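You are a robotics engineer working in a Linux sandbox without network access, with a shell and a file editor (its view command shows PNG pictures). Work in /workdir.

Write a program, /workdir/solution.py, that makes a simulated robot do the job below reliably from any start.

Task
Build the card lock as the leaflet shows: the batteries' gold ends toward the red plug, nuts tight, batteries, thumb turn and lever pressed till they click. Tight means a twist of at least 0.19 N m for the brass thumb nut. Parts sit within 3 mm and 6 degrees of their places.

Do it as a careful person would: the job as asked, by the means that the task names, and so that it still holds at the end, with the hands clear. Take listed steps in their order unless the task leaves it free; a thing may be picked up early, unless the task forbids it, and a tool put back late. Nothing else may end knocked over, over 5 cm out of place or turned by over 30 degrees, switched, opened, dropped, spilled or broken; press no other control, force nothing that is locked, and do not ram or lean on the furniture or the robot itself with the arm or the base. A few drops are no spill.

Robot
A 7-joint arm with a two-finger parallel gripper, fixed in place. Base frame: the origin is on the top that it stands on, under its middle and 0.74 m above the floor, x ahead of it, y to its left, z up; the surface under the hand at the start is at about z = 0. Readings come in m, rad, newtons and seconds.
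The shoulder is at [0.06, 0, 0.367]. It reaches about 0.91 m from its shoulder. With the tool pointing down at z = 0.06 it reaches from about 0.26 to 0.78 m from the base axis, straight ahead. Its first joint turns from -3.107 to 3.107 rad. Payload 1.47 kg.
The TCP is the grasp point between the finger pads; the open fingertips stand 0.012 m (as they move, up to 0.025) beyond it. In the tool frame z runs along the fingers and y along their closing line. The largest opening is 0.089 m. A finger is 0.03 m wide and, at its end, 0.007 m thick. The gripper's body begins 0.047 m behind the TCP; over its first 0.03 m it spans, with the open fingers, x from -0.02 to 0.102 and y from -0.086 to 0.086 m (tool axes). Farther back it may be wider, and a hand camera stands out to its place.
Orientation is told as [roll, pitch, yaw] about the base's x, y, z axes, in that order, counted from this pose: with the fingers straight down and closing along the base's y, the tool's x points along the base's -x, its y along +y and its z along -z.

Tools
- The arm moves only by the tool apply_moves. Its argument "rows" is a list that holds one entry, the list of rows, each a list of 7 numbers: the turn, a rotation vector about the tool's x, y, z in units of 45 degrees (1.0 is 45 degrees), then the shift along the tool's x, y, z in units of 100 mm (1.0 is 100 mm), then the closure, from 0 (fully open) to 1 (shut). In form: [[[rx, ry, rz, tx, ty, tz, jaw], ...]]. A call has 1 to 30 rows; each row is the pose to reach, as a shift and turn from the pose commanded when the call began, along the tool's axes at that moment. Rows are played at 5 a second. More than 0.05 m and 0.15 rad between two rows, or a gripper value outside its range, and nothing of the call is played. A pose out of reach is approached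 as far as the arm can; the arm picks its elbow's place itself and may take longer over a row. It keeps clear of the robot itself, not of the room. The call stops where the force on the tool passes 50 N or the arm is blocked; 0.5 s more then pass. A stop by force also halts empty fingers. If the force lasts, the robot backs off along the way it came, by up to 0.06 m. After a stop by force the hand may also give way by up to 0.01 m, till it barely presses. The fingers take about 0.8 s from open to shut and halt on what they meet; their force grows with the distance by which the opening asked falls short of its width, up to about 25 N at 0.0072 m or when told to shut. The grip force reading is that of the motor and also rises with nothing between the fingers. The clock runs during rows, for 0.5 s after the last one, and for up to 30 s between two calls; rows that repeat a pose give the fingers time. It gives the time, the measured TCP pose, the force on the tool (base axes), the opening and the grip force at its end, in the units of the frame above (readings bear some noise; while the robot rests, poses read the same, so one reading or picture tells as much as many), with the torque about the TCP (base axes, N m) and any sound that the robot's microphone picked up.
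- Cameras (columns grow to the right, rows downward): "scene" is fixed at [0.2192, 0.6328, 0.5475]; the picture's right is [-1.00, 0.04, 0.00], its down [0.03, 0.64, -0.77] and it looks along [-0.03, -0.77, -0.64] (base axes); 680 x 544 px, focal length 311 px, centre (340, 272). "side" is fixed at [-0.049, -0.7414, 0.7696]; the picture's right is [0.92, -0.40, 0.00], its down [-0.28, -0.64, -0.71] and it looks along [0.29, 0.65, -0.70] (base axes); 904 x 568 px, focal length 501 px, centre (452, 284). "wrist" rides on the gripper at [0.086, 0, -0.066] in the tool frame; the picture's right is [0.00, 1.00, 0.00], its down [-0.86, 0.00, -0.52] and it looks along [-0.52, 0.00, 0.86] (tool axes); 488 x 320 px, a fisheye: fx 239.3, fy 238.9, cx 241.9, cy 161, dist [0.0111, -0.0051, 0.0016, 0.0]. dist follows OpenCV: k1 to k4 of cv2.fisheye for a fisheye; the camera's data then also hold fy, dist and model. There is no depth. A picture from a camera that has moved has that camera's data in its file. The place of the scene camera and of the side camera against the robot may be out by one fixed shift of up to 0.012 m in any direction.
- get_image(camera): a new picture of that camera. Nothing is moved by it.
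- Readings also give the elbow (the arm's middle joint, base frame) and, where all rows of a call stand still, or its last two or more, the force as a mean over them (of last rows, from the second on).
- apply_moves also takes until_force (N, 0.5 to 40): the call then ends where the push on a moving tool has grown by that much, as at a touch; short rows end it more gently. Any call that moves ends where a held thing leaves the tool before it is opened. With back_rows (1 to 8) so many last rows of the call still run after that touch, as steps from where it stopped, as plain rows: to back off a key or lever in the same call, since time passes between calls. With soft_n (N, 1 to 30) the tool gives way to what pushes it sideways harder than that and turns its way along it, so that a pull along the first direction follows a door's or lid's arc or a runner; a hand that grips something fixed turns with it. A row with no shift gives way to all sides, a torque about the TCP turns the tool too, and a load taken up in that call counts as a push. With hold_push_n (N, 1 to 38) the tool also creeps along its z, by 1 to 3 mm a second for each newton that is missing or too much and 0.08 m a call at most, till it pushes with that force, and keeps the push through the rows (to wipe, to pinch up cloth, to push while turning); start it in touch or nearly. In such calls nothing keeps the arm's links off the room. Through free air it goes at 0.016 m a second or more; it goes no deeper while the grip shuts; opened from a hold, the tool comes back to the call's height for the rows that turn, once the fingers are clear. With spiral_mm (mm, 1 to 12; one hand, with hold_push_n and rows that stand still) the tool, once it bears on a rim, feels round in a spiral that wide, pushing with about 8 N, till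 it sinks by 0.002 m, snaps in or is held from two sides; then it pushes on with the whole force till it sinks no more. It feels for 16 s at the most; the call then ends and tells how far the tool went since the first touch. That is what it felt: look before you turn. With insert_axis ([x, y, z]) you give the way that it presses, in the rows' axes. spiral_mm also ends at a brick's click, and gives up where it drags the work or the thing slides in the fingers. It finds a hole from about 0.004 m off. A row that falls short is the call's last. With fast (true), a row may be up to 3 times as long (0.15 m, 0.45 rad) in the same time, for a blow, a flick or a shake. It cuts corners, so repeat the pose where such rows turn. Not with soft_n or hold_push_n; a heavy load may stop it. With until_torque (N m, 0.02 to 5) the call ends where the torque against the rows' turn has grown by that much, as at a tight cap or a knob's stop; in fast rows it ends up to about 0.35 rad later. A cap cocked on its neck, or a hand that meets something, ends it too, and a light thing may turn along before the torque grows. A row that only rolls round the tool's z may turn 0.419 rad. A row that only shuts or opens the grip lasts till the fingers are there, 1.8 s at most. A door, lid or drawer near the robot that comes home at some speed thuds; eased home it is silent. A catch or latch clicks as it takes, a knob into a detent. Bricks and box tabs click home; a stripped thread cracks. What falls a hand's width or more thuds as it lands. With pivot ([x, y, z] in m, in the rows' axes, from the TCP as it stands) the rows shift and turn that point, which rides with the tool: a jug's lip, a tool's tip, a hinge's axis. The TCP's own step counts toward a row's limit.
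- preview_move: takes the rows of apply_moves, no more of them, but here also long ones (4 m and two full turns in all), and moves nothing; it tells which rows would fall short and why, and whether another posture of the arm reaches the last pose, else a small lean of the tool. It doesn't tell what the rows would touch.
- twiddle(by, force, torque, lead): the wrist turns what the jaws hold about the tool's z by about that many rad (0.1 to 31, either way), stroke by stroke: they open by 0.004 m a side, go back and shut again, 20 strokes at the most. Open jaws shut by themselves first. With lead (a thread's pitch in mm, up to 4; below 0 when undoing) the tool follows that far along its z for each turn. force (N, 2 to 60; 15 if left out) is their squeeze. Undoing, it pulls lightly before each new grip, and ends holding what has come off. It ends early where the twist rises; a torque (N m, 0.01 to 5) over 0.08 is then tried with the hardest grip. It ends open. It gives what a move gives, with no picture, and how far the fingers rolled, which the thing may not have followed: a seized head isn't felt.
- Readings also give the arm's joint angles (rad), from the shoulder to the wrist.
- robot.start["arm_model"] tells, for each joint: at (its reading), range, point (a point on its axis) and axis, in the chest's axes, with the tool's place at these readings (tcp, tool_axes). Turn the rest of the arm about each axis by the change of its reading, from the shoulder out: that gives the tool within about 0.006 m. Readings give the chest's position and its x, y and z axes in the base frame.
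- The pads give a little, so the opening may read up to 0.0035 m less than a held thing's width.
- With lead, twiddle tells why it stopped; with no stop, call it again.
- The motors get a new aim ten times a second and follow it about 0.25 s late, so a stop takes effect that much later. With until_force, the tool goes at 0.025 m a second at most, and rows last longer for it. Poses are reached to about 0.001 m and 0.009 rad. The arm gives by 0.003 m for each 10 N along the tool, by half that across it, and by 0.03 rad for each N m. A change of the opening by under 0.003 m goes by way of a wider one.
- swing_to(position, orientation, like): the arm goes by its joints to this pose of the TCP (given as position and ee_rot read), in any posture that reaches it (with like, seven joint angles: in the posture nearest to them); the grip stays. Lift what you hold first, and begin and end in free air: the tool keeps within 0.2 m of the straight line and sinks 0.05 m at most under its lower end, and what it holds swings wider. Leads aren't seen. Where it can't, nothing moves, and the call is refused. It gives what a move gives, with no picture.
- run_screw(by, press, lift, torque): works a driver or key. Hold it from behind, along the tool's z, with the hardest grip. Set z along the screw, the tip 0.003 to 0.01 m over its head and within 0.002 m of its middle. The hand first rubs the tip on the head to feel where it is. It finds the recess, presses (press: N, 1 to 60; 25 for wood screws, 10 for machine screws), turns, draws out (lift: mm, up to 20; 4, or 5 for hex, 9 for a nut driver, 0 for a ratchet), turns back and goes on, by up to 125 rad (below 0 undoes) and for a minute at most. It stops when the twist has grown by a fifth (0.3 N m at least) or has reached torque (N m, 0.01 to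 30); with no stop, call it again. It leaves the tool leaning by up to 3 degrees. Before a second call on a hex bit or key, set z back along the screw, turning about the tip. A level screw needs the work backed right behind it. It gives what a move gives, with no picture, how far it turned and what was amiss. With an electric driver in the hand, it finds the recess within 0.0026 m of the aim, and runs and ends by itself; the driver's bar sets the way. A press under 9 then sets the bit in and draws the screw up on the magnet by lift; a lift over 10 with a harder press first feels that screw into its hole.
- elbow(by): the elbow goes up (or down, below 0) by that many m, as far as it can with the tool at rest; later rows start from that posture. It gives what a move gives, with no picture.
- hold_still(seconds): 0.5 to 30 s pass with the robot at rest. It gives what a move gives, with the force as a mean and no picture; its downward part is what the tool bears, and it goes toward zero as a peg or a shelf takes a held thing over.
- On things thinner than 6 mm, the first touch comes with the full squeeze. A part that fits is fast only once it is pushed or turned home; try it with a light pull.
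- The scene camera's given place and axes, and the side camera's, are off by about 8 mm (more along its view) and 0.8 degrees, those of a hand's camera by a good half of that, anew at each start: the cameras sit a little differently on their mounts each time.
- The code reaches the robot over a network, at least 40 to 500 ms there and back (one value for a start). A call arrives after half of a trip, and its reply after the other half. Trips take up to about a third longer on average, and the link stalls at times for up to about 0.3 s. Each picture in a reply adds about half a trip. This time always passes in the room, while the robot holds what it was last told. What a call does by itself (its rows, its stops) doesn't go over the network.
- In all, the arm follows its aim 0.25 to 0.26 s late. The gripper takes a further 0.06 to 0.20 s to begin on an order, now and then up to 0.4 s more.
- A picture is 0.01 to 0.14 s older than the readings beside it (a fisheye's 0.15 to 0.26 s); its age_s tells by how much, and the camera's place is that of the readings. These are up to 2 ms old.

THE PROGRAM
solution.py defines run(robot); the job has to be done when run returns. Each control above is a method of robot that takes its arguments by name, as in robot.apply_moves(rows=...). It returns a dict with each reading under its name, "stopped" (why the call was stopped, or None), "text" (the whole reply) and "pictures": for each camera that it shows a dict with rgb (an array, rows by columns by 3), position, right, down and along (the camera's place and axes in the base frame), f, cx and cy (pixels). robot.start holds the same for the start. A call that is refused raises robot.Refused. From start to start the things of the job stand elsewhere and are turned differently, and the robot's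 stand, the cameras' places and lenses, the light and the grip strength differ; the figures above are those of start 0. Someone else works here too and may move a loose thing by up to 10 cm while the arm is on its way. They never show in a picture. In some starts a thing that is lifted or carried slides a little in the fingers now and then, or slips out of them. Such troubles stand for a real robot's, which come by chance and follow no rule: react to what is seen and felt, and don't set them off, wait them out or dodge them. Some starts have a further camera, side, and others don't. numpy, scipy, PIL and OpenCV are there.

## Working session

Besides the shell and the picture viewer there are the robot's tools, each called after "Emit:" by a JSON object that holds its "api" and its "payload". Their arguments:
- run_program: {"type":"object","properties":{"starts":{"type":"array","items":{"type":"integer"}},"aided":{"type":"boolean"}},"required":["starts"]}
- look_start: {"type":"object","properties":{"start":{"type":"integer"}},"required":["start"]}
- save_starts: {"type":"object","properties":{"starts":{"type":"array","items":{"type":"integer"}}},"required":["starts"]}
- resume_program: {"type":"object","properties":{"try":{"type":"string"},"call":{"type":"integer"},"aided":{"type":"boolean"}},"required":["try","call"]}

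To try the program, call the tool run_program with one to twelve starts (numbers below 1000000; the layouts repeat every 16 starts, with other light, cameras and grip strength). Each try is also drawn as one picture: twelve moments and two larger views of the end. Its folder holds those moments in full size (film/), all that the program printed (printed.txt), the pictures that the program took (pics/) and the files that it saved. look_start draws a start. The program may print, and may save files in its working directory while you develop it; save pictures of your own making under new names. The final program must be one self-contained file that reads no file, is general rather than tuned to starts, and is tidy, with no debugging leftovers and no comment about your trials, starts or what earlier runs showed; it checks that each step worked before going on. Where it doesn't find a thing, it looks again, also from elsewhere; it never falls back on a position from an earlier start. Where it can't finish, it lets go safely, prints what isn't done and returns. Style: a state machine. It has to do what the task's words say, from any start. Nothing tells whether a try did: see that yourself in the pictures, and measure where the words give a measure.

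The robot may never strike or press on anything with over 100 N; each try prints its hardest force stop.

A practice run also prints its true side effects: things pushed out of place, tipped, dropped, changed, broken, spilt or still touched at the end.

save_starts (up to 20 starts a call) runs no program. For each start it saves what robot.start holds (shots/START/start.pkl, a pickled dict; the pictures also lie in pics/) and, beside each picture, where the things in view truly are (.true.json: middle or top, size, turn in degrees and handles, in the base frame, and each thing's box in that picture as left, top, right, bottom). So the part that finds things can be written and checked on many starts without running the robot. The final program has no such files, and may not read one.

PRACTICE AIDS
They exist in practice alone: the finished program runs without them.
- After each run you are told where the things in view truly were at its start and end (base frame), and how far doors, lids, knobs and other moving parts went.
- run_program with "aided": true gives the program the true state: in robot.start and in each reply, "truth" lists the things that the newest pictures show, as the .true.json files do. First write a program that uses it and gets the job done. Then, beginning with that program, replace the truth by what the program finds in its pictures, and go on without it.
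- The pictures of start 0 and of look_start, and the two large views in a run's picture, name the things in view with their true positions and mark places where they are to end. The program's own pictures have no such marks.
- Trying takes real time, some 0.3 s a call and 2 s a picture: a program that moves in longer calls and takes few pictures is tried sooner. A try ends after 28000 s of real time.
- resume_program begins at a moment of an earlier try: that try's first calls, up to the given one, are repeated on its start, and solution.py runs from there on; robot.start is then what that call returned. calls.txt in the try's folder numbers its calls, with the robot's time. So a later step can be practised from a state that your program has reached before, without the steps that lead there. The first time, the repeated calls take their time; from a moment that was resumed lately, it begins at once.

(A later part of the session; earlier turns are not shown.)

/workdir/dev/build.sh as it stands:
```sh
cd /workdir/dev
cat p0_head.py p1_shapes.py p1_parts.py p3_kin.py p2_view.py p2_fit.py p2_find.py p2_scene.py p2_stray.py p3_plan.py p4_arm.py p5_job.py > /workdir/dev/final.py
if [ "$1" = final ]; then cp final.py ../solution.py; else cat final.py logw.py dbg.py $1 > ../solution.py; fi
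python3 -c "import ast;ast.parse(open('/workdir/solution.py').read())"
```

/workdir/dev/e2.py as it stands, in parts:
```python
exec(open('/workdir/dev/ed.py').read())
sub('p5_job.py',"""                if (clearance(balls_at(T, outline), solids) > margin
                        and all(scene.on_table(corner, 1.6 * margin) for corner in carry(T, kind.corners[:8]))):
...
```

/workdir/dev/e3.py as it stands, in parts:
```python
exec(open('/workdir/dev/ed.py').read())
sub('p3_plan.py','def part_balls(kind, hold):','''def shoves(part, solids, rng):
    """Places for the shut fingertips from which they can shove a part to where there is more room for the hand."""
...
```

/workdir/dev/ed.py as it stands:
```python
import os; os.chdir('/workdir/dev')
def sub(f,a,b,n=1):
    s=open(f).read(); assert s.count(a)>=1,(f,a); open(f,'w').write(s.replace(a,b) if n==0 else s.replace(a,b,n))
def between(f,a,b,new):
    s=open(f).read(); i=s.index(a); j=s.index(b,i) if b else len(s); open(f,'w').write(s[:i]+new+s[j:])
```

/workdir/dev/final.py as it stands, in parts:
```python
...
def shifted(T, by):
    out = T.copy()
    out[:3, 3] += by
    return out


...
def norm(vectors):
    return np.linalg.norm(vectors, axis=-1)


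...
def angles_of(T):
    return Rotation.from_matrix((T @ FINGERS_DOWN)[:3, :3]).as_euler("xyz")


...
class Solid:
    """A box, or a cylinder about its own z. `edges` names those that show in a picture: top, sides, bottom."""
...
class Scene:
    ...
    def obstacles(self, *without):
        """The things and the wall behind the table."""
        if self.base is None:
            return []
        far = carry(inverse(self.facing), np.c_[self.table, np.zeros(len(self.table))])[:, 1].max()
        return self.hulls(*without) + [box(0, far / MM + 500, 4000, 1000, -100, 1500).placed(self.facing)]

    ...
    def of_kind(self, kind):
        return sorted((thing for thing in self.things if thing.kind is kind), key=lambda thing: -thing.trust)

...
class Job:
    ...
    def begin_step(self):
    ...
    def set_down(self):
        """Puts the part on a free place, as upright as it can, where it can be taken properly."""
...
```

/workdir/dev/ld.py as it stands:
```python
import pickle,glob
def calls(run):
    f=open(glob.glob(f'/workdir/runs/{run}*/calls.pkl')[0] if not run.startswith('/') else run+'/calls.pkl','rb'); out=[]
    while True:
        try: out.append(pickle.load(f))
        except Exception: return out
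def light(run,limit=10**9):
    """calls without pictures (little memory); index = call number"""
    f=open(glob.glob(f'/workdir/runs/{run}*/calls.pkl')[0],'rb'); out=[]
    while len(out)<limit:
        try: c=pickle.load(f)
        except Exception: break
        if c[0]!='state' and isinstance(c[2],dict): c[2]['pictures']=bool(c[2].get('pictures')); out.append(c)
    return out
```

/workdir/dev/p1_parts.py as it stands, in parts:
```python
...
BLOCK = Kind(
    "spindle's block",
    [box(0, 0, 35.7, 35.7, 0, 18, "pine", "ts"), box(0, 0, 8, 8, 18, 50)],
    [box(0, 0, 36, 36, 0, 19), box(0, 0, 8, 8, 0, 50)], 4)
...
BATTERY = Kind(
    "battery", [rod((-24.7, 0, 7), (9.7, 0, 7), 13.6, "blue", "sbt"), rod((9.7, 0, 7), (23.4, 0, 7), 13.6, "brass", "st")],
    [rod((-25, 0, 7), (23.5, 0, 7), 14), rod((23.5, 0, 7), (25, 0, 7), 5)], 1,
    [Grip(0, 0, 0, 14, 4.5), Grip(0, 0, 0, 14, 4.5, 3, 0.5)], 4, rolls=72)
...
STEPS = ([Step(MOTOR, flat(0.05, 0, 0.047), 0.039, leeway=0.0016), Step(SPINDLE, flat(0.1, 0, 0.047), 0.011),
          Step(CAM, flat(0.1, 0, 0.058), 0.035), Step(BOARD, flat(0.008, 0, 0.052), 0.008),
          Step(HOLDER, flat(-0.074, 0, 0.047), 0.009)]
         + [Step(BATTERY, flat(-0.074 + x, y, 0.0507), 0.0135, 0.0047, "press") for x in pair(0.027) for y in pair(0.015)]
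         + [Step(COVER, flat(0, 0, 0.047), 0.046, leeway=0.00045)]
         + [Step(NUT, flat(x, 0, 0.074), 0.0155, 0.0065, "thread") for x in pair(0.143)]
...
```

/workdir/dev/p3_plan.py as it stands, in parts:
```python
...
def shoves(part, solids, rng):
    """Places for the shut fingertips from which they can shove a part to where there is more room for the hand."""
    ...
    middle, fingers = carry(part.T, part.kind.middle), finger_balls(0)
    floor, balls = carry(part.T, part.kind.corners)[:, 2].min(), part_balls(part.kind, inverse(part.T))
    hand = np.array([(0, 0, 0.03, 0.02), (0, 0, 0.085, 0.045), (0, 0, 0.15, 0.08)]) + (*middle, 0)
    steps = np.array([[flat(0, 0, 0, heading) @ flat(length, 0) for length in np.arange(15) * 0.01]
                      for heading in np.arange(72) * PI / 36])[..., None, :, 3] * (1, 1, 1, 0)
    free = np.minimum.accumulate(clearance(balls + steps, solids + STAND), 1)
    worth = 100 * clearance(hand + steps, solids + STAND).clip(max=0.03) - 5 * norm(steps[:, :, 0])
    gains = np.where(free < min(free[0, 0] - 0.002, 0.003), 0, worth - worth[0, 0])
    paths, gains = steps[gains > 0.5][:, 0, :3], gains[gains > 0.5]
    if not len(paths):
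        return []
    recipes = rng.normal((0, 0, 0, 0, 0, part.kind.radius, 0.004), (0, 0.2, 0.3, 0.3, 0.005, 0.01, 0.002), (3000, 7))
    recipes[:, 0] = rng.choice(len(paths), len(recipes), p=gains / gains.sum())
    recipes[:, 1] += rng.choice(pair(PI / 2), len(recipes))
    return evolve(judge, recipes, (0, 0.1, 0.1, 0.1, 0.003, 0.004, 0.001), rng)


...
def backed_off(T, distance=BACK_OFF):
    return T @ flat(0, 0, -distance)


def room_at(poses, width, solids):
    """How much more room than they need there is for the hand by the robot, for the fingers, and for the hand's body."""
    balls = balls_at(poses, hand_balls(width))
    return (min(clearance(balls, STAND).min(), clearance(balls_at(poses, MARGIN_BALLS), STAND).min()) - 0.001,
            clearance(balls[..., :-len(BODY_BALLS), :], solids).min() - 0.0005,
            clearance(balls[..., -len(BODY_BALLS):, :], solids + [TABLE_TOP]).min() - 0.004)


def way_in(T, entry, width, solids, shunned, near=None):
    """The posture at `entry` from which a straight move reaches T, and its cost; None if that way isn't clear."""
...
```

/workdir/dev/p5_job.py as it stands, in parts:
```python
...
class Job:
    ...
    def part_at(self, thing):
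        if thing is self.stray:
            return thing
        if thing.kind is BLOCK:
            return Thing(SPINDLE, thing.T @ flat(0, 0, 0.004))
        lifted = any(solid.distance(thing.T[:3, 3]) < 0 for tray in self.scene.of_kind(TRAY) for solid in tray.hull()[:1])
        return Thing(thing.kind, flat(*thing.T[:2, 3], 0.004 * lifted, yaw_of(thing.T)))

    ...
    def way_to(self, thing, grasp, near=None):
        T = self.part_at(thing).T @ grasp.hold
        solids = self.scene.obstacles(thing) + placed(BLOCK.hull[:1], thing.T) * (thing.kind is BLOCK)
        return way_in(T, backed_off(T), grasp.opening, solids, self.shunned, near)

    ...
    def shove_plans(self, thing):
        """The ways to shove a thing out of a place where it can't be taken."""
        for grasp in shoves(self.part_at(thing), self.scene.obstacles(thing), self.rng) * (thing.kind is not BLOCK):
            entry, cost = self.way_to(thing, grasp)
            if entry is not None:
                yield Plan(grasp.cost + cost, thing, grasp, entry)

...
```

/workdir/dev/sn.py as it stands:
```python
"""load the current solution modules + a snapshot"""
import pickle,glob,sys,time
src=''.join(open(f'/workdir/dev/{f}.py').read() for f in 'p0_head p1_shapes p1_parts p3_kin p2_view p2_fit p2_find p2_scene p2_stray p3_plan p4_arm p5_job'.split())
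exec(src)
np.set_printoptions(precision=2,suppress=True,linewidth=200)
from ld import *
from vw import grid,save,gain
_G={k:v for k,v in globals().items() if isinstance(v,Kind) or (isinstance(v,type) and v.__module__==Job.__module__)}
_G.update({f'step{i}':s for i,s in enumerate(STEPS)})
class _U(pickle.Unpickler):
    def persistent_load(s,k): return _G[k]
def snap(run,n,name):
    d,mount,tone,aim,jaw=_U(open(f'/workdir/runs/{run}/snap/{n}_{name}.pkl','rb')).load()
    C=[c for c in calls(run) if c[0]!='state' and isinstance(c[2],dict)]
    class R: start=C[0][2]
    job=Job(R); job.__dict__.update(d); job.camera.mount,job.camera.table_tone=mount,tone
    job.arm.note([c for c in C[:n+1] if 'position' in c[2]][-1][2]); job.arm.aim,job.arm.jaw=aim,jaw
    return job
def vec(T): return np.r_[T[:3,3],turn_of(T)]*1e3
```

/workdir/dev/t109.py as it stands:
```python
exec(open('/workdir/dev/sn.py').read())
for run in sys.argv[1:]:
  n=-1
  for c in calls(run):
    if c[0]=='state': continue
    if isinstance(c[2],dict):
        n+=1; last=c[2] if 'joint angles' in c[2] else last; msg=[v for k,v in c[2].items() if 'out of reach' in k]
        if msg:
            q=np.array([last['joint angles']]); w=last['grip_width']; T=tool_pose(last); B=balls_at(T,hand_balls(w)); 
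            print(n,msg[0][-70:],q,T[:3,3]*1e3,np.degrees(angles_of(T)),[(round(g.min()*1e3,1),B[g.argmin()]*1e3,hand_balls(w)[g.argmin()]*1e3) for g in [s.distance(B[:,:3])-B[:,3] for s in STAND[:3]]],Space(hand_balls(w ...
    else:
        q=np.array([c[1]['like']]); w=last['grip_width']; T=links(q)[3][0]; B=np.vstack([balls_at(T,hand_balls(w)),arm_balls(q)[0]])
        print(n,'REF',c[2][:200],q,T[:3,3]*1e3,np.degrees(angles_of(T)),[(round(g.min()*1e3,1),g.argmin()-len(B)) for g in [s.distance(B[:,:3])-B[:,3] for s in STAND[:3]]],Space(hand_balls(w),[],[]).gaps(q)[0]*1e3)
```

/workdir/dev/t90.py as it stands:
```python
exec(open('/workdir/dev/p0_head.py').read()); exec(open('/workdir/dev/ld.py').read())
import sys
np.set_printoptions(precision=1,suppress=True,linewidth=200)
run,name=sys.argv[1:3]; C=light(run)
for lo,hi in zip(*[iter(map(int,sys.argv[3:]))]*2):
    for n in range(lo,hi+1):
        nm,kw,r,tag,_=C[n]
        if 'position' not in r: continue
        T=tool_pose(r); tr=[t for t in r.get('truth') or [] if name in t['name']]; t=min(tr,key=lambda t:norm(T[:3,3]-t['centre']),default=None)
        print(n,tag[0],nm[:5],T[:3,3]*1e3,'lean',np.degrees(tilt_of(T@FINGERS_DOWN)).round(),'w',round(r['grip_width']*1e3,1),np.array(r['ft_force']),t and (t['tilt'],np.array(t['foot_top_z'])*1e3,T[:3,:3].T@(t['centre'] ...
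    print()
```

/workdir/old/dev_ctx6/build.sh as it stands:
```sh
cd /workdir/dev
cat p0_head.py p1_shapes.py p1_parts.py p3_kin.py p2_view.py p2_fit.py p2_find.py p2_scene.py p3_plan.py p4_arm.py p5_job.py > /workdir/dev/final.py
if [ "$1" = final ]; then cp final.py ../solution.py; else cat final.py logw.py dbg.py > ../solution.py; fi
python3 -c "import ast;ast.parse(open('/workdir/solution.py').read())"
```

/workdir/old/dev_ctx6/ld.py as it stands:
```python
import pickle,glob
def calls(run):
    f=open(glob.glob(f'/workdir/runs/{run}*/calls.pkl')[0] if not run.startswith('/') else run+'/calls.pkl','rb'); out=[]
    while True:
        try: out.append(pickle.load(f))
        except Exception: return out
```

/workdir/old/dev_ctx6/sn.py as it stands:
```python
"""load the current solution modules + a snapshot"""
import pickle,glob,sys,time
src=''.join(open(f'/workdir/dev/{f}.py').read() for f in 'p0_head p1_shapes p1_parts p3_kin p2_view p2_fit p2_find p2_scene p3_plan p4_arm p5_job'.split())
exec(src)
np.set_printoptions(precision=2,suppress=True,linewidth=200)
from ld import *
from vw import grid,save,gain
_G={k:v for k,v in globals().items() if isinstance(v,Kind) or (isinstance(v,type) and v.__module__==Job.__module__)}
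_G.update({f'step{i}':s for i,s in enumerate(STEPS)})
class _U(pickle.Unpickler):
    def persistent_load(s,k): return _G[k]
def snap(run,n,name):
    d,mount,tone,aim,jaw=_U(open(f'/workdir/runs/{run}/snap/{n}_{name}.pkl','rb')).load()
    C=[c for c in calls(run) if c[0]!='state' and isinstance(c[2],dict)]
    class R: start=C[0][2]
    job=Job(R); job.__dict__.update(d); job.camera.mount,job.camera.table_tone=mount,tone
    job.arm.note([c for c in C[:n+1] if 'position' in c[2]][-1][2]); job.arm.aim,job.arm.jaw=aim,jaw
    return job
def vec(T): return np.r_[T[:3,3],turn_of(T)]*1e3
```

```bash
cd /workdir/dev; cat > /tmp/e1.py <<'E'
exec(open('/workdir/dev/ed.py').read())
sub('p5_job.py','''        """The ways to shove a thing out of a place where it can't be taken."""
        for grasp in shoves(self.part_at(thing), self.scene.obstacles(thing), self.rng) * (thing.kind is not BLOCK):
            entry, cost = self.way_to(thing, grasp)
''','''        """The ways to shove a thing out of a place where it can't be taken; the fingers may brush past other things."""
        part = self.part_at(thing)
        others = [Solid(solid.T, solid.half - 0.002, solid.is_round) for solid in self.scene.obstacles(thing)]
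        for grasp in shoves(part, others, self.rng) if thing.kind is not BLOCK else []:
            entry, cost = way_in(part.T @ grasp.hold, backed_off(part.T @ grasp.hold), 0, others, self.shunned)
''')
sub('p3_plan.py','''    paths, gains = steps[gains > 0.5][:, 0, :3], gains[gains > 0.5]
''','''    paths, gains = steps[gains > gains.max() / 2][:, 0, :3], gains[gains > gains.max() / 2]
''')
E
python3 /tmp/e1.py
cat > t107.py <<'E'
exec(open('/workdir/dev/sn.py').read())
job=snap('033_start114',448,'choose'); th=job.scene.of_kind(BATTERY)[0]; part=job.part_at(th); job.shunned=[]
t=time.time(); G=list(itertools.islice(job.shove_plans(th),60)); print(len(G),time.time()-t)
for c,_,g,e in sorted(G,key=lambda p:p.cost)[:40:8]:
    T=part.T@g.hold; print(round(c,2),g.landing[:2,3]*1e3,T[:3,3]*1e3,np.degrees(angles_of(T)).round(),np.array(room_at(np.array([shifted(T,s*g.landing[:3,3]) for s in np.linspace(0,1,9)]),0,job.scene.obstacles(th)))*1e3,e)
E
timeout 500 python3 t107.py
```

```text
34 44.43629240989685
0.36 [  -0. -130.] [153.06 -32.06  33.  ] [ -16.  -15. -164.] [ 1.69 -0.86 -2.27] [ 1.64  0.73 -1.63  3.06  1.11  1.02 -1.41]
0.82 [  -0. -130.] [153.9  -30.95  33.01] [ -18.  -14. -162.] [ 1.38 -2.06 -1.48] [ 1.55  0.71 -1.6   3.03  1.09  1.03 -1.48]
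0.89 [  -0. -130.] [153.41 -30.73  32.78] [ -18.  -14. -161.] [ 1.27 -1.86 -1.92] [ 1.57  0.7  -1.61  3.04  1.09  1.02 -1.48]
0.95 [  -0. -130.] [153.59 -30.39  32.76] [ -18.  -14. -161.] [ 1.15 -2.08 -1.91] [ 1.56  0.69 -1.61  3.03  1.08  1.01 -1.48]
1.1 [  -0. -130.] [153.59 -30.64  32.61] [ -18.  -14. -160.] [ 1.12 -2.41 -2.21] [ 1.57  0.67 -1.61  3.03  1.06  0.99 -1.48]
```

```bash
cd /workdir/dev; cat > first.py <<'E'

# dev only: begins with the part that is hardest to get at
def _HOOK(job,robot,name,st={}):
    globals()['_LIMIT']=900
    if name=='choose' and not st:
        st['on']=1; b=min(job.scene.of_kind(BATTERY),key=lambda t:norm(t.T[:2,3]-(0.06,0)))
        st['others']=[t for t in job.scene.of_kind(BATTERY) if t is not b]
        job.todo=[STEPS[5]]; job.begin_step()
        src=job.scene.of_kind; job.scene.of_kind=lambda k:[t for t in src(k) if k is not BATTERY or all(norm(t.T[:2,3]-o.T[:2,3])>0.02 for o in st['others'])]
    if name=='bring':
        print('got it'); job.set_down(); job.todo=[]; return job.finish
E
bash build.sh first.py
```

```text
(no output)
```

Emit:
{"api": "run_program", "payload": {"starts": [130,135,146], "aided": true}}

```text
start 130: the program crashed; ended at 142 s after 78 calls; force stops 0; side effects: none; picture: runs/036_start130/film.png
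truly, at the start (base frame, m): square spindle middle [0.186, -0.46, 0.027], turned -90.0 degrees; brass cam middle [0.168, -0.547, 0.006], turned 172.0 degrees; motor unit middle [0.104, -0.462, 0.009], turned 103.0 degrees; reader board middle [0.069, 0.245, 0.007], turned 142.0 degrees; battery holder middle [0.179, 0.079, 0.009], turned -92.0 degrees; lock cover middle [0.383, -0.198, 0.014], turned -92.0 degrees; blue battery middle [0.226, 0.112, 0.007], turned 125.0 degrees; blue battery middle [0.372, 0.003, 0.007], turned -157.0 degrees; blue battery middle [0.151, -0.058, 0.007], turned -126.0 degrees; blue battery middle [0.436, 0.107, 0.007], turned -61.0 degrees; brass thumb nut middle [0.222, 0.257, 0.007], turned -37.0 degrees; brass thumb nut middle [0.363, -0.5, 0.007], turned -143.0 degrees; thumb turn middle [0.133, -0.361, 0.014], turned 74.0 degrees; lever handle middle [0.47, -0.57, 0.02], turned -100.0 degrees; leaflet middle [0.538, -0.215, 0.133], turned -90.0 degrees
truly, at the end (base frame, m): square spindle middle [0.186, -0.46, 0.027], turned -90.0 degrees; brass cam middle [0.168, -0.547, 0.006], turned 172.0 degrees; motor unit middle [0.104, -0.462, 0.009], turned 103.0 degrees; reader board middle [0.069, 0.245, 0.007], turned 142.0 degrees; battery holder middle [0.179, 0.079, 0.009], turned -92.0 degrees; lock cover middle [0.383, -0.198, 0.014], turned -92.0 degrees; blue battery middle [0.226, 0.112, 0.007], turned 125.0 degrees; blue battery middle [0.372, 0.003, 0.007], turned -157.0 degrees; blue battery middle [0.151, -0.058, 0.007], turned -126.0 degrees; blue battery middle [0.436, 0.107, 0.007], turned -61.0 degrees; brass thumb nut middle [0.222, 0.257, 0.007], turned -37.0 degrees; brass thumb nut middle [0.363, -0.5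, 0.007], turned -143.0 degrees; thumb turn middle [0.133, -0.361, 0.014], turned 74.0 degrees; lever handle middle [0.47, -0.57, 0.02], turned -100.0 degrees
Traceback (most recent call last):
  File "solution.py", line 2300, in run
    job.run()
    ~~~~~~~^^
  File "solution.py", line 1593, in run
    state = state()
  File "solution.py", line 2277, in g
    return (_HOOK(job,robot,name) if _HOOK else None) or f(*a,**k)
                                                         ~^^^^^^^^
  File "solution.py", line 1832, in choose
    plans = [plan for thing in things for plan in itertools.islice(plans_for(thing), 60)]
                                                  ~~~~~~~~~~~~~~~~^^^^^^^^^^^^^^^^^^^^^^
  File "solution.py", line 1799, in exact_plans
    if self.way_to(thing, grasp)[0] is not None:
       ~~~~~~~~~~~^^^^^^^^^^^^^^
  File "solution.py", line 1793, in way_to
    solids = self.scene.obstacles(thing) + placed(BLOCK.hull[:1], thing.T) * (thing.kind is BLOCK)
             ~~~~~~~~~~~~~~~~~~~~^^^^^^^
  File "solution.py", line 945, in obstacles
    return self.hulls(*without) + [box(0, far / MM + 500, 4000, 1000, -100, 1500).placed(self.facing)]
           ~~~~~~~~~~^^^^^^^^^^
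  File "solution.py", line 938, in hulls
    return [solid for thing in self.everything() if thing not in without for solid in thing.hull()]
                               ~~~~~~~~~~~~~~~^^
  File "solution.py", line 935, in everything
    return [thing for thing in self.things if not is_surplus(thing)] + self.fitted + [*filter(None, (self.base, self.leaflet))]
                                                  ~~~~~~~~~~^^^^^^^
  File "solution.py", line 932, in is_surplus
    return (self.of_kind(thing.kind).index(thing) + sum(part.kind is thing.kind for part in self.fitted)
            ~~~~~~~~~~~~~~~~~~~~~~~~~~~~~~^^^^^^^
ValueError: <<run_path>.Thing object at 0x7fe147e809b0> is not in list

start 135: the program crashed; ended at 127 s after 64 calls; force stops 0; side effects: none; picture: runs/036_start135/film.png
truly, at the start (base frame, m): square spindle middle [0.236, -0.46, 0.027], turned -90.0 degrees; brass cam middle [0.294, -0.563, 0.006], turned 25.0 degrees; motor unit middle [0.162, -0.543, 0.009], turned -13.0 degrees; reader board middle [0.471, 0.183, 0.007], turned -163.0 degrees; battery holder middle [0.221, 0.315, 0.009], turned 97.0 degrees; lock cover middle [0.397, -0.238, 0.014], turned 95.0 degrees; blue battery middle [0.44, 0.112, 0.007], turned 158.0 degrees; blue battery middle [0.407, -0.036, 0.007], turned 130.0 degrees; blue battery middle [0.172, -0.006, 0.007], turned 58.0 degrees; blue battery middle [0.399, -0.006, 0.007], turned 1.0 degrees; brass thumb nut middle [0.533, 0.077, 0.007], turned 61.0 degrees; brass thumb nut middle [0.329, -0.665, 0.007], turned 18.0 degrees; thumb turn middle [0.127, -0.615, 0.014], turned 137.0 degrees; lever handle middle [0.115, -0.292, 0.02], turned 178.0 degrees; leaflet middle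 [0.572, -0.278, 0.133], turned -94.0 degrees
truly, at the end (base frame, m): square spindle middle [0.236, -0.46, 0.027], turned -90.0 degrees; brass cam middle [0.294, -0.563, 0.006], turned 25.0 degrees; motor unit middle [0.162, -0.543, 0.009], turned -13.0 degrees; reader board middle [0.471, 0.183, 0.007], turned -163.0 degrees; battery holder middle [0.221, 0.315, 0.009], turned 97.0 degrees; lock cover middle [0.397, -0.238, 0.014], turned 95.0 degrees; blue battery middle [0.44, 0.112, 0.007], turned 158.0 degrees; blue battery middle [0.407, -0.036, 0.007], turned 130.0 degrees; blue battery middle [0.172, -0.006, 0.007], turned 58.0 degrees; blue battery middle [0.399, -0.006, 0.007], turned 1.0 degrees; brass thumb nut middle [0.533, 0.077, 0.007], turned 61.0 degrees; brass thumb nut middle [0.329, -0.665, 0.007], turned 18.0 degrees; thumb turn middle [0.127, -0.615, 0.014], turned 137.0 degrees; lever handle middle [0.115, -0.292, 0.02], turned 178.0 degrees; leaflet middle [0.572, -0.278, 0.133], turned -94.0 degrees
Traceback (most recent call last):
  File "solution.py", line 2300, in run
    job.run()
    ~~~~~~~^^
  File "solution.py", line 1593, in run
    state = state()
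  File "solution.py", line 2277, in g
    return (_HOOK(job,robot,name) if _HOOK else None) or f(*a,**k)
                                                         ~^^^^^^^^
  File "solution.py", line 1832, in choose
    plans = [plan for thing in things for plan in itertools.islice(plans_for(thing), 60)]
                                                  ~~~~~~~~~~~~~~~~^^^^^^^^^^^^^^^^^^^^^^
  File "solution.py", line 1799, in exact_plans
    if self.way_to(thing, grasp)[0] is not None:
       ~~~~~~~~~~~^^^^^^^^^^^^^^
  File "solution.py", line 1793, in way_to
    solids = self.scene.obstacles(thing) + placed(BLOCK.hull[:1], thing.T) * (thing.kind is BLOCK)
             ~~~~~~~~~~~~~~~~~~~~^^^^^^^
  File "solution.py", line 945, in obstacles
    return self.hulls(*without) + [box(0, far / MM + 500, 4000, 1000, -100, 1500).placed(self.facing)]
           ~~~~~~~~~~^^^^^^^^^^
  File "solution.py", line 938, in hulls
    return [solid for thing in self.everything() if thing not in without for solid in thing.hull()]
                               ~~~~~~~~~~~~~~~^^
  File "solution.py", line 935, in everything
    return [thing for thing in self.things if not is_surplus(thing)] + self.fitted + [*filter(None, (self.base, self.leaflet))]
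                                                  ~~~~~~~~~~^^^^^^^
  File "solution.py", line 932, in is_surplus
    return (self.of_kind(thing.kind).index(thing) + sum(part.kind is thing.kind for part in self.fitted)
            ~~~~~~~~~~~~~~~~~~~~~~~~~~~~~~^^^^^^^
ValueError: <<run_path>.Thing object at 0x7f920194e7b0> is not in list

start 146: the program crashed; ended at 79 s after 39 calls; force stops 0; side effects: none; picture: runs/036_start146/film.png
truly, at the start (base frame, m): square spindle middle [0.186, -0.46, 0.027], turned -90.0 degrees; brass cam middle [0.168, -0.547, 0.006], turned 172.0 degrees; motor unit middle [0.104, -0.462, 0.009], turned 103.0 degrees; reader board middle [0.069, 0.245, 0.007], turned 142.0 degrees; battery holder middle [0.179, 0.079, 0.009], turned -92.0 degrees; lock cover middle [0.383, -0.198, 0.014], turned -92.0 degrees; blue battery middle [0.226, 0.112, 0.007], turned 125.0 degrees; blue battery middle [0.372, 0.003, 0.007], turned -157.0 degrees; blue battery middle [0.151, -0.058, 0.007], turned -126.0 degrees; blue battery middle [0.436, 0.107, 0.007], turned -61.0 degrees; brass thumb nut middle [0.222, 0.257, 0.007], turned -37.0 degrees; brass thumb nut middle [0.363, -0.5, 0.007], turned -143.0 degrees; thumb turn middle [0.133, -0.361, 0.014], turned 74.0 degrees; lever handle middle [0.47, -0.57, 0.02], turned -100.0 degrees; leaflet middle [0.538, -0.215, 0.133], turned -90.0 degrees
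truly, at the end (base frame, m): square spindle middle [0.186, -0.46, 0.027], turned -90.0 degrees; brass cam middle [0.168, -0.547, 0.006], turned 172.0 degrees; motor unit middle [0.104, -0.462, 0.009], turned 103.0 degrees; reader board middle [0.069, 0.245, 0.007], turned 142.0 degrees; battery holder middle [0.179, 0.079, 0.009], turned -92.0 degrees; lock cover middle [0.383, -0.198, 0.014], turned -92.0 degrees; blue battery middle [0.226, 0.112, 0.007], turned 125.0 degrees; blue battery middle [0.372, 0.003, 0.007], turned -157.0 degrees; blue battery middle [0.151, -0.058, 0.007], turned -126.0 degrees; blue battery middle [0.436, 0.107, 0.007], turned -61.0 degrees; brass thumb nut middle [0.222, 0.257, 0.007], turned -37.0 degrees; brass thumb nut middle [0.363, -0.5, 0.007], turned -143.0 degrees; thumb turn middle [0.133, -0.361, 0.014], turned 74.0 degrees; lever handle middle [0.47, -0.57, 0.02], turned -100.0 degrees
Traceback (most recent call last):
  File "solution.py", line 2300, in run
    job.run()
    ~~~~~~~^^
  File "solution.py", line 1593, in run
    state = state()
  File "solution.py", line 2277, in g
    return (_HOOK(job,robot,name) if _HOOK else None) or f(*a,**k)
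                                                         ~^^^^^^^^
  File "solution.py", line 1832, in choose
    plans = [plan for thing in things for plan in itertools.islice(plans_for(thing), 60)]
                                                  ~~~~~~~~~~~~~~~~^^^^^^^^^^^^^^^^^^^^^^
  File "solution.py", line 1799, in exact_plans
    if self.way_to(thing, grasp)[0] is not None:
       ~~~~~~~~~~~^^^^^^^^^^^^^^
  File "solution.py", line 1793, in way_to
    solids = self.scene.obstacles(thing) + placed(BLOCK.hull[:1], thing.T) * (thing.kind is BLOCK)
             ~~~~~~~~~~~~~~~~~~~~^^^^^^^
  File "solution.py", line 945, in obstacles
    return self.hulls(*without) + [box(0, far / MM + 500, 4000, 1000, -100, 1500).placed(self.facing)]
           ~~~~~~~~~~^^^^^^^^^^
  File "solution.py", line 938, in hulls
    return [solid for thing in self.everything() if thing not in without for solid in thing.hull()]
                               ~~~~~~~~~~~~~~~^^
  File "solution.py", line 935, in everything
    return [thing for thing in self.things if not is_surplus(thing)] + self.fitted + [*filter(None, (self.base, self.leaflet))]
                                                  ~~~~~~~~~~^^^^^^^
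  File "solution.py", line 932, in is_surplus
    return (self.of_kind(thing.kind).index(thing) + sum(part.kind is thing.kind for part in self.fitted)
            ~~~~~~~~~~~~~~~~~~~~~~~~~~~~~~^^^^^^^
ValueError: <<run_path>.Thing object at 0x7f2605cc4b90> is not in list
```

```bash
cd /workdir/dev; cat > first.py <<'E'

# dev only: begins with the part that is hardest to get at
def _HOOK(job,robot,name,st={}):
    globals()['_LIMIT']=900
    if name=='choose' and not st:
        st['on']=1; b=min(job.scene.of_kind(BATTERY),key=lambda t:norm(t.T[:2,3]-(0.06,0)))
        st['others']=[t for t in job.scene.of_kind(BATTERY) if t is not b]
        job.todo=STEPS[5:9]; job.begin_step()
        src=job.sources; job.sources=lambda:[t for t in src() if all(norm(t.T[:2,3]-o.T[:2,3])>0.02 for o in st['others'])]
    if name=='survey' and st: job.has_overview=False
    if name=='bring':
        print('got it'); job.set_down(); job.todo=[]; return job.finish
E
bash build.sh first.py
```

```text
(no output)
```

Emit:
{"api": "run_program", "payload": {"starts": [130,135], "aided": true}}

```text
start 130: the program ran to its end; ended at 902 s after 527 calls; force stops 0; side effects: none; picture: runs/037_start130/film.png
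truly, at the start (base frame, m): square spindle middle [0.186, -0.46, 0.027], turned -90.0 degrees; brass cam middle [0.168, -0.547, 0.006], turned 172.0 degrees; motor unit middle [0.104, -0.462, 0.009], turned 103.0 degrees; reader board middle [0.069, 0.245, 0.007], turned 142.0 degrees; battery holder middle [0.179, 0.079, 0.009], turned -92.0 degrees; lock cover middle [0.383, -0.198, 0.014], turned -92.0 degrees; blue battery middle [0.226, 0.112, 0.007], turned 125.0 degrees; blue battery middle [0.372, 0.003, 0.007], turned -157.0 degrees; blue battery middle [0.151, -0.058, 0.007], turned -126.0 degrees; blue battery middle [0.436, 0.107, 0.007], turned -61.0 degrees; brass thumb nut middle [0.222, 0.257, 0.007], turned -37.0 degrees; brass thumb nut middle [0.363, -0.5, 0.007], turned -143.0 degrees; thumb turn middle [0.133, -0.361, 0.014], turned 74.0 degrees; lever handle middle [0.47, -0.57, 0.02], turned -100.0 degrees; leaflet middle [0.538, -0.215, 0.133], turned -90.0 degrees
truly, at the end (base frame, m): square spindle middle [0.186, -0.46, 0.027], turned -90.0 degrees; brass cam middle [0.168, -0.547, 0.006], turned 172.0 degrees; motor unit middle [0.104, -0.462, 0.009], turned 103.0 degrees; reader board middle [0.069, 0.245, 0.007], turned 142.0 degrees; battery holder middle [0.179, 0.079, 0.009], turned -92.0 degrees; lock cover middle [0.383, -0.198, 0.014], turned -92.0 degrees; blue battery middle [0.226, 0.112, 0.007], turned 125.0 degrees; blue battery middle [0.372, 0.003, 0.007], turned -157.0 degrees; blue battery middle [0.082, -0.08, 0.007], turned 2.0 degrees; blue battery middle [0.436, 0.107, 0.007], turned -61.0 degrees; brass thumb nut middle [0.222, 0.257, 0.007], turned -37.0 degrees; brass thumb nut middle [0.363, -0.5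, 0.007], turned -143.0 degrees; thumb turn middle [0.133, -0.361, 0.014], turned 74.0 degrees; lever handle middle [0.47, -0.57, 0.02], turned -100.0 degrees; leaflet middle [0.538, -0.215, 0.133], turned -90.0 degrees
TIME CAP
Not done: battery not fitted, battery not fitted, battery not fitted, battery not fitted

start 135: the program ran to its end; ended at 231 s after 115 calls; force stops 0; side effects: none; picture: runs/037_start135/film.png
truly, at the start (base frame, m): square spindle middle [0.236, -0.46, 0.027], turned -90.0 degrees; brass cam middle [0.294, -0.563, 0.006], turned 25.0 degrees; motor unit middle [0.162, -0.543, 0.009], turned -13.0 degrees; reader board middle [0.471, 0.183, 0.007], turned -163.0 degrees; battery holder middle [0.221, 0.315, 0.009], turned 97.0 degrees; lock cover middle [0.397, -0.238, 0.014], turned 95.0 degrees; blue battery middle [0.44, 0.112, 0.007], turned 158.0 degrees; blue battery middle [0.407, -0.036, 0.007], turned 130.0 degrees; blue battery middle [0.172, -0.006, 0.007], turned 58.0 degrees; blue battery middle [0.399, -0.006, 0.007], turned 1.0 degrees; brass thumb nut middle [0.533, 0.077, 0.007], turned 61.0 degrees; brass thumb nut middle [0.329, -0.665, 0.007], turned 18.0 degrees; thumb turn middle [0.127, -0.615, 0.014], turned 137.0 degrees; lever handle middle [0.115, -0.292, 0.02], turned 178.0 degrees; leaflet middle [0.572, -0.278, 0.133], turned -94.0 degrees
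truly, at the end (base frame, m): square spindle middle [0.236, -0.46, 0.027], turned -90.0 degrees; brass cam middle [0.294, -0.563, 0.006], turned 25.0 degrees; motor unit middle [0.162, -0.543, 0.009], turned -13.0 degrees; reader board middle [0.471, 0.183, 0.007], turned -163.0 degrees; battery holder middle [0.221, 0.315, 0.009], turned 97.0 degrees; lock cover middle [0.397, -0.238, 0.014], turned 95.0 degrees; blue battery middle [0.44, 0.112, 0.007], turned 158.0 degrees; blue battery middle [0.407, -0.036, 0.007], turned 130.0 degrees; blue battery middle [0.311, 0.226, 0.007], turned 45.0 degrees; blue battery middle [0.399, -0.006, 0.007], turned 1.0 degrees; brass thumb nut middle [0.533, 0.077, 0.007], turned 61.0 degrees; brass thumb nut middle [0.329, -0.665, 0.007], turned 18.0 degrees; thumb turn middle [0.127, -0.615, 0.014], turned 137.0 degrees; lever handle middle [0.115, -0.292, 0.02], turned 178.0 degrees
got it
The lock is built.
```

```bash
cd /workdir/dev; grep -v "survey\|hunt" ../runs/037_start130/log.txt | head -30 | cut -c1-200; grep -v "survey" ../runs/037_start135/log.txt | cut -c1-160| tail -16; n=$(grep -m1 " approach" ../runs/037_start130/log.txt | cut -d' ' -f1 | tr -d '#'); timeout 200 python3 t90.py 037_start130 battery $n $((n+18))
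```

```text
#0 find_lock motor unit t0 r0
#7 calibrate motor unit t8 r10
#26 record motor unit t40 r50
#82 choose motor unit t144 r143
#85 approach battery t179 r216
#93 shove battery t189 r226
#96 inspect battery t200 r233
    found [0d v-738 e-27 c0.16 d0.00] [ 32. -59.   7.] n 3 next [90d v-223 e-39 c0.17 d0.00] TRUE (88, array([  84.8, -151.2,   -0. ]))
#118 inspect battery t238 r269
#121 inspect battery t243 r274
#125 inspect battery t249 r279
#253 inspect battery t467 r472
#253 inspect battery t467 r472
    found [64d v62 e-24 c0.38 d0.55] [-116. -111.   34.] n 6 next [0d v76 e-78 c0.23 d0.00] TRUE (88, array([33.2, -3.7, 27.2]))
#271 inspect battery t495 r497
#274 inspect battery t499 r502
#452 inspect battery t800 r766
#452 inspect battery t800 r766
    found [90d v-1773 e-40 c-0.05 d0.00] [-121.  -55.   24.] n 6 next [0d v68 e-47 c0.32 d0.00] TRUE (88, array([88.7,  1.3, 18. ]))
#470 inspect battery t828 r795
#493 inspect battery t859 r825
#64 choose motor unit t126 r121
#67 approach battery t147 r145
    pinch w14 cost 3.2 lean [29. 29.] lands 0.0
#75 take battery t157 r153
#78 set_down battery t162 r157
    pinch w14 cost 3.2 lean [29. 29.] lands 0.0
    #81 t170 z33.0 F[ 1. -1.  1.] w14.0 TOUCH 
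#84 hunt battery t176 r168
#84 inspect battery t176 r168
    found [0d v1587 e160 c1.07 d-0.30] [-401.   10.    7.] n 3 next [90d v122 e-44 c0.24 d0.00] TRUE (0, array([-0.2, -0.7, -0. ]))
#94 choose battery t192 r183
#96 approach battery t199 r187
#104 take battery t211 r199
#107 bring battery t215 r203
#107 set_down battery t215 r203
#113 finish  t227 r213
85 choose swing [174.1 -41.5  85.6] lean 25.0 w 0.2 [-0.2 -0.7  0.5] (0, array([ 0., 14.]), array([ 3.1, 31.7, 77.3])) 
86 approach hold_ [174.3 -41.6  85.7] lean 25.0 w 0.2 [ 0.  -0.1 -0.7] (0, array([ 0., 14.]), array([ 2.7, 31.3, 77.6])) 
88 approach apply [167.8 -38.9  73.2] lean 25.0 w 0.2 [ 0.2 -1.   0. ] (0, array([ 0., 14.]), array([ 3.9, 31.9, 63.2])) 
89 approach apply [160.1 -35.8  55.3] lean 25.0 w 0.2 [ 0.  -0.5 -0.5] (88, array([ 0., 14.]), array([-63.7,  44.1,  66.2])) 
90 approach hold_ [160.1 -35.8  55.4] lean 25.0 w 0.2 [-0.4  0.1 -0.2] (88, array([ 0., 14.]), array([-63.6,  44. ,  66.4])) 
92 approach apply [153.2 -32.1  34.3] lean 25.0 w 0.2 [ 0.6  0.2 -0.3] (88, array([ 0., 14.]), array([-65.5,  43.6,  43.9])) 
93 approach apply [150.9 -31.7  32.6] lean 25.0 w 0.2 [-0.4 -0.2  0.2] (88, array([ 0., 14.]), array([-64. ,  43.8,  41.4])) 
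94 shove apply [ 150.8 -171.1   32.1] lean 25.0 w 0.2 [-0.1 -0.4  0.2] (88, array([ 0., 14.]), array([-35.4, -90.6,  64.9])) 
95 shove apply [ 151.1 -163.1   31.9] lean 25.0 w 0.2 [-0.1 -0.6  0.3] (88, array([ 0., 14.]), array([-37.6, -82.9,  63.3])) 
96 shove apply [ 174.4 -173.5   86.9] lean 25.0 w 0.2 [ 0.4 -0.6  0.5] (88, array([ 0., 14.]), array([-37.6, -83. , 123.9])) 
97 inspect apply [ 174.4 -173.5   86.8] lean 25.0 w 88.9 [-0.6  0.1  0.2] (88, array([ 0., 14.]), array([-37.4, -83.2, 123.8])) 
98 inspect swing [ 173.7 -173.4  116.8] lean 25.0 w 88.9 [-0.5 -0.3 -0.5] (88, array([ 0., 14.]), array([-26.5, -75.8, 150.8])) 
99 inspect swing [ 161.6 -210.2  115.7] lean 6.0 w 88.9 [-0.2 -0.7  0.5] (88, array([ 0., 14.]), array([126.7,  65. , 121.8])) 
100 inspect hold_ [ 161.5 -210.   115.7] lean 6.0 w 88.9 [ 0.5  1.1 -0.3] (88, array([ 0., 14.]), array([126.5,  64.6, 121.9])) 
102 inspect swing [ 160.8 -202.8  117.6] lean 8.0 w 88.9 [0.2 0.8 0. ] (88, array([ 0., 14.]), array([-126.9,   19.6,  130.5])) 
103 inspect hold_ [ 160.7 -202.5  117.1] lean 8.0 w 88.9 [ 0.2 -0.4 -0.5] (88, array([ 0., 14.]), array([-126.4,   19.6,  130.2])) 
```

Emit:
{"api": "run_program", "payload": {"starts": [146,162], "aided": true}}

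```text
start 146: the program ran to its end; ended at 461 s after 189 calls; force stops 0; side effects: none; picture: runs/038_start146/film.png
truly, at the start (base frame, m): square spindle middle [0.186, -0.46, 0.027], turned -90.0 degrees; brass cam middle [0.168, -0.547, 0.006], turned 172.0 degrees; motor unit middle [0.104, -0.462, 0.009], turned 103.0 degrees; reader board middle [0.069, 0.245, 0.007], turned 142.0 degrees; battery holder middle [0.179, 0.079, 0.009], turned -92.0 degrees; lock cover middle [0.383, -0.198, 0.014], turned -92.0 degrees; blue battery middle [0.226, 0.112, 0.007], turned 125.0 degrees; blue battery middle [0.372, 0.003, 0.007], turned -157.0 degrees; blue battery middle [0.151, -0.058, 0.007], turned -126.0 degrees; blue battery middle [0.436, 0.107, 0.007], turned -61.0 degrees; brass thumb nut middle [0.222, 0.257, 0.007], turned -37.0 degrees; brass thumb nut middle [0.363, -0.5, 0.007], turned -143.0 degrees; thumb turn middle [0.133, -0.361, 0.014], turned 74.0 degrees; lever handle middle [0.47, -0.57, 0.02], turned -100.0 degrees; leaflet middle [0.538, -0.215, 0.133], turned -90.0 degrees
truly, at the end (base frame, m): square spindle middle [0.186, -0.46, 0.027], turned -90.0 degrees; brass cam middle [0.168, -0.547, 0.006], turned 172.0 degrees; motor unit middle [0.104, -0.462, 0.009], turned 103.0 degrees; reader board middle [0.069, 0.245, 0.007], turned 142.0 degrees; battery holder middle [0.179, 0.079, 0.009], turned -92.0 degrees; lock cover middle [0.383, -0.198, 0.014], turned -92.0 degrees; blue battery middle [0.226, 0.112, 0.007], turned 125.0 degrees; blue battery middle [0.372, 0.003, 0.007], turned -157.0 degrees; blue battery middle [0.36, -0.4, 0.007], turned 180.0 degrees; blue battery middle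 [0.436, 0.107, 0.007], turned -61.0 degrees; brass thumb nut middle [0.222, 0.257, 0.007], turned -37.0 degrees; brass thumb nut middle [0.363, -0.5, 0.007], turned -143.0 degrees; thumb turn middle [0.133, -0.361, 0.014], turned 74.0 degrees; lever handle middle [0.47, -0.57, 0.02], turned -100.0 degrees; leaflet middle [0.538, -0.215, 0.133], turned -90.0 degrees
Setback: no way to the battery
Setback: no grasp for the battery
Setback: no way to put the battery down
Setback: no way to put the battery down
got it
The lock is built.

start 162: the program ran to its end; ended at 426 s after 210 calls; force stops 0; side effects: none; picture: runs/038_start162/film.png
truly, at the start (base frame, m): square spindle middle [0.186, -0.46, 0.027], turned -90.0 degrees; brass cam middle [0.168, -0.547, 0.006], turned 172.0 degrees; motor unit middle [0.104, -0.462, 0.009], turned 103.0 degrees; reader board middle [0.069, 0.245, 0.007], turned 142.0 degrees; battery holder middle [0.179, 0.079, 0.009], turned -92.0 degrees; lock cover middle [0.383, -0.198, 0.014], turned -92.0 degrees; blue battery middle [0.226, 0.112, 0.007], turned 125.0 degrees; blue battery middle [0.372, 0.003, 0.007], turned -157.0 degrees; blue battery middle [0.151, -0.058, 0.007], turned -126.0 degrees; blue battery middle [0.436, 0.107, 0.007], turned -61.0 degrees; brass thumb nut middle [0.222, 0.257, 0.007], turned -37.0 degrees; brass thumb nut middle [0.363, -0.5, 0.007], turned -143.0 degrees; thumb turn middle [0.133, -0.361, 0.014], turned 74.0 degrees; lever handle middle [0.47, -0.57, 0.02], turned -100.0 degrees; leaflet middle [0.538, -0.215, 0.133], turned -90.0 degrees
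truly, at the end (base frame, m): square spindle middle [0.186, -0.46, 0.027], turned -90.0 degrees; brass cam middle [0.168, -0.547, 0.006], turned 172.0 degrees; motor unit middle [0.104, -0.462, 0.009], turned 103.0 degrees; reader board middle [0.069, 0.245, 0.007], turned 142.0 degrees; battery holder middle [0.179, 0.079, 0.009], turned -92.0 degrees; lock cover middle [0.383, -0.198, 0.014], turned -92.0 degrees; blue battery middle [0.226, 0.112, 0.007], turned 125.0 degrees; blue battery middle [0.372, 0.003, 0.007], turned -157.0 degrees; blue battery middle [0.26, -0.55, 0.007], turned -135.0 degrees; blue battery middle [0.436, 0.107, 0.007], turned -61.0 degrees; brass thumb nut middle [0.222, 0.257, 0.007], turned -37.0 degrees; brass thumb nut middle [0.363, -0.5, 0.007], turned -143.0 degrees; thumb turn middle [0.133, -0.361, 0.014], turned 74.0 degrees; lever handle middle [0.47, -0.57, 0.02], turned -100.0 degrees; leaflet middle [0.538, -0.215, 0.133], turned -90.0 degrees
Setback: no way to put the battery down
Setback: no way to put the battery down
Setback: no way to put the battery down
got it
The lock is built.
```

```bash
cd /workdir/dev; for s in 146 162; do grep -v "survey\|hunt" ../runs/038_start$s/log.txt | tail -n +4 | cut -c1-170; timeout 100 python3 t109.py 038_start$s | cut -c1-200 | head -8; done
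```

```text
#39 choose motor unit t78 r86
#43 approach battery t115 r169
#51 shove battery t125 r182
#54 inspect battery t136 r189
    found [90d v-350 e-17 c0.24 d0.32] [  6. -58.  28.] n 3 next [72d v-354 e-23 c0.22 d0.25] TRUE (0, array([   1.3, -127.9,   21.7]))
#71 inspect battery t168 r217
    found [0d v1003 e75 c1.03 d0.00] [-123.  -58.    7.] n 3 next [90d v-835 e18 c0.26 d0.00] TRUE (0, array([ 0.7,  0.6, -0. ]))
#89 choose battery t199 r245
  SETBACK no way to the battery
#90 recover battery t231 r342
#98 choose battery t280 r375
  SETBACK no grasp for the battery
#98 recover battery t280 r459
#106 choose battery t321 r478
#114 approach battery t357 r514
    pinch w51 cost 2.3 lean [11. 11.] lands 0.0
#122 take battery t366 r522
#125 set_down battery t371 r526
    pinch w51 cost 2.3 lean [11. 11.] lands 0.0
  SETBACK no way to put the battery down
#130 recover battery t385 r542
#130 set_down battery t385 r542
    pinch w51 cost 2.3 lean [11. 11.] lands 0.0
  SETBACK no way to put the battery down
#133 recover battery t393 r551
#133 set_down battery t393 r551
    pinch w51 cost 2.3 lean [11. 11.] lands 0.0
    #140 t406 z30.5 F[ 0. -1. -0.] w50.5 TOUCH 
#143 inspect battery t412 r565
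    found [0d v1623 e149 c1.01 d-0.30] [249. 134.   7.] n 3 next [90d v189 e-38 c0.27 d0.00] TRUE (0, array([ 0.2, -0.3, -0. ]))
#153 choose battery t425 r577
#155 approach battery t431 r580
#163 take battery t442 r591
#166 bring battery t446 r595
#166 set_down battery t446 r595
#172 finish  t458 r604
65 REF it found no way there; nothing moved [[-1.45 -0.61 -0.02  2.87  0.33  1.01 -2.08]] [ 140.28 -233.83  233.81] [   0.     17.19 -156.04] [(np.float64(133.9), np.int64(-41)), (np.float64(184.6), n
66 REF it found no way there; nothing moved [[-1.45 -0.61 -0.02  2.87  0.33  1.01 -2.08]] [ 140.28 -233.83  233.81] [   0.     17.19 -156.04] [(np.float64(133.9), np.int64(-41)), (np.float64(184.6), n
67 REF it found no way there; nothing moved [[-1.45 -0.61 -0.02  2.87  0.33  1.01 -2.08]] [ 140.28 -233.83  233.81] [   0.     17.19 -156.04] [(np.float64(133.9), np.int64(-41)), (np.float64(184.6), n
67 REF it found no way there; nothing moved [[-1.45 -0.61 -0.02  2.87  0.33  1.01 -2.08]] [ 140.28 -233.83  233.81] [   0.     17.19 -156.04] [(np.float64(133.9), np.int64(-41)), (np.float64(184.6), n
126 REF it found no way there; nothing moved [[ 0.05  0.16 -0.98  2.7  -1.58 -0.08  1.2 ]] [ 319.89 -244.81  122.67] [ 10.87  17.17 151.64] [(np.float64(155.3), np.int64(-11)), (np.float64(231.1), np.
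128 REF it found no way there; nothing moved [[-0.6   0.26 -0.59  2.56 -0.82  0.15  0.68]] [ 216.2  -395.23  117.72] [ 16.74  12.69 122.58] [(np.float64(205.7), np.int64(-11)), (np.float64(278.6), np.
129 REF it found no way there; nothing moved [[ 0.06  0.23 -1.21  2.53 -1.23  0.    1.03]] [ 283.6  -404.33  184.3 ] [ 19.96  25.89 134.02] [(np.float64(242.1), np.int64(-11)), (np.float64(319.4), np.
129 REF it found no way there; nothing moved [[-0.33  0.11 -0.8   2.5  -1.18  0.16  0.98]] [ 283.85 -417.15  196.28] [ 19.25  25.6  130.52] [(np.float64(260.2), np.int64(-11)), (np.float64(337.1), np.
#76 choose motor unit t145 r165
#80 approach battery t183 r243
#88 shove battery t194 r253
#91 inspect battery t205 r260
    found [80d v-792 e-16 c0.11 d0.15] [-47. -56.  24.] n 3 next [0d v-816 e-17 c0.18 d0.00] TRUE (0, array([  2.9, -76.1,  17.6]))
#105 inspect battery t231 r283
    found [0d v1083 e98 c1.03 d0.00] [-124.  -58.    7.] n 3 next [90d v60 e-6 c0.33 d0.00] TRUE (0, array([ 0.8,  0.3, -0. ]))
#122 choose battery t259 r304
#127 approach battery t299 r350
    pinch w51 cost 2.5 lean [13. 13.] lands 0.0
#135 take battery t309 r359
#138 set_down battery t314 r362
    pinch w51 cost 2.5 lean [13. 13.] lands 0.0
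  SETBACK no way to put the battery down
#145 recover battery t330 r380
#145 set_down battery t330 r380
    pinch w51 cost 2.5 lean [13. 13.] lands 0.0
  SETBACK no way to put the battery down
#147 recover battery t337 r389
#147 set_down battery t337 r389
    pinch w51 cost 2.5 lean [13. 13.] lands 0.0
  SETBACK no way to put the battery down
#151 recover battery t347 r400
#151 set_down battery t347 r400
    pinch w51 cost 2.5 lean [13. 13.] lands 0.0
    #158 t365 z32.0 F[-0. -0.  1.] w50.4 TOUCH 
#161 inspect battery t371 r417
    found [0d v1620 e157 c1.01 d-0.30] [354.  39.   7.] n 3 next [90d v180 e-10 c0.35 d0.00] TRUE (73, array([ 0. ,  0.9, -0. ]))
#171 choose battery t386 r430
#174 approach battery t395 r435
#182 take battery t406 r443
#185 bring battery t410 r446
#185 set_down battery t410 r446
#191 finish  t422 r453
140 REF it found no way there; nothing moved [[-1.65  0.25  0.8   2.59  1.42 -0.19 -1.76]] [ 259.1  -360.43  134.56] [  8.18  21.69 147.35] [(np.float64(192.7), np.int64(-11)), (np.float64(264.2), np.
141 REF it found no way there; nothing moved [[-1.82  0.33  0.67  2.56  1.02 -0.09 -1.33]] [ 193.   -413.45  114.57] [ -0.87  22.2  126.7 ] [(np.float64(212.8), np.int64(-11)), (np.float64(265.8), np.
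142 REF it found no way there; nothing moved [[-2.02  0.16  1.1   2.49  1.41 -0.24 -1.74]] [ 249.72 -439.79  219.35] [ 15.93  31.73 143.67] [(np.float64(273.2), np.int64(-11)), (np.float64(337.8), np.
143 REF it found no way there; nothing moved [[-2.25  0.25  1.13  2.48  1.12 -0.02 -1.41]] [ 230.77 -458.41  198.96] [ -2.92  33.76 126.78] [(np.float64(276.3), np.int64(-11)), (np.float64(334.3), np.
145 REF it found no way there; nothing moved [[-2.   -0.15  0.8   2.58  0.78  0.24 -0.96]] [ 201.8  -441.71  250.  ] [  3.28  28.28 126.51] [(np.float64(300.6), np.int64(-11)), (np.float64(355.0), np.
145 REF it found no way there; nothing moved [[-1.58  0.54  0.6   2.2   0.7   0.15 -1.07]] [ 375.77 -454.56  131.36] [-14.17  27.58 136.06] [(np.float64(289.8), np.int64(-1)), (np.float64(364.6), np.i
145 REF it found no way there; nothing moved [[-1.62  0.31  0.65  2.17  0.89  0.27 -1.17]] [ 393.5  -476.51  241.9 ] [-13.29  36.51 136.63] [(np.float64(357.6), np.int64(-1)), (np.float64(428.0), np.i
146 REF it found no way there; nothing moved [[-1.67  0.56  0.71  2.14  0.87  0.11 -1.27]] [ 386.33 -481.7   160.  ] [-14.62  34.45 135.16] [(np.float64(313.0), np.int64(-1)), (np.float64(387.3), np.i
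```

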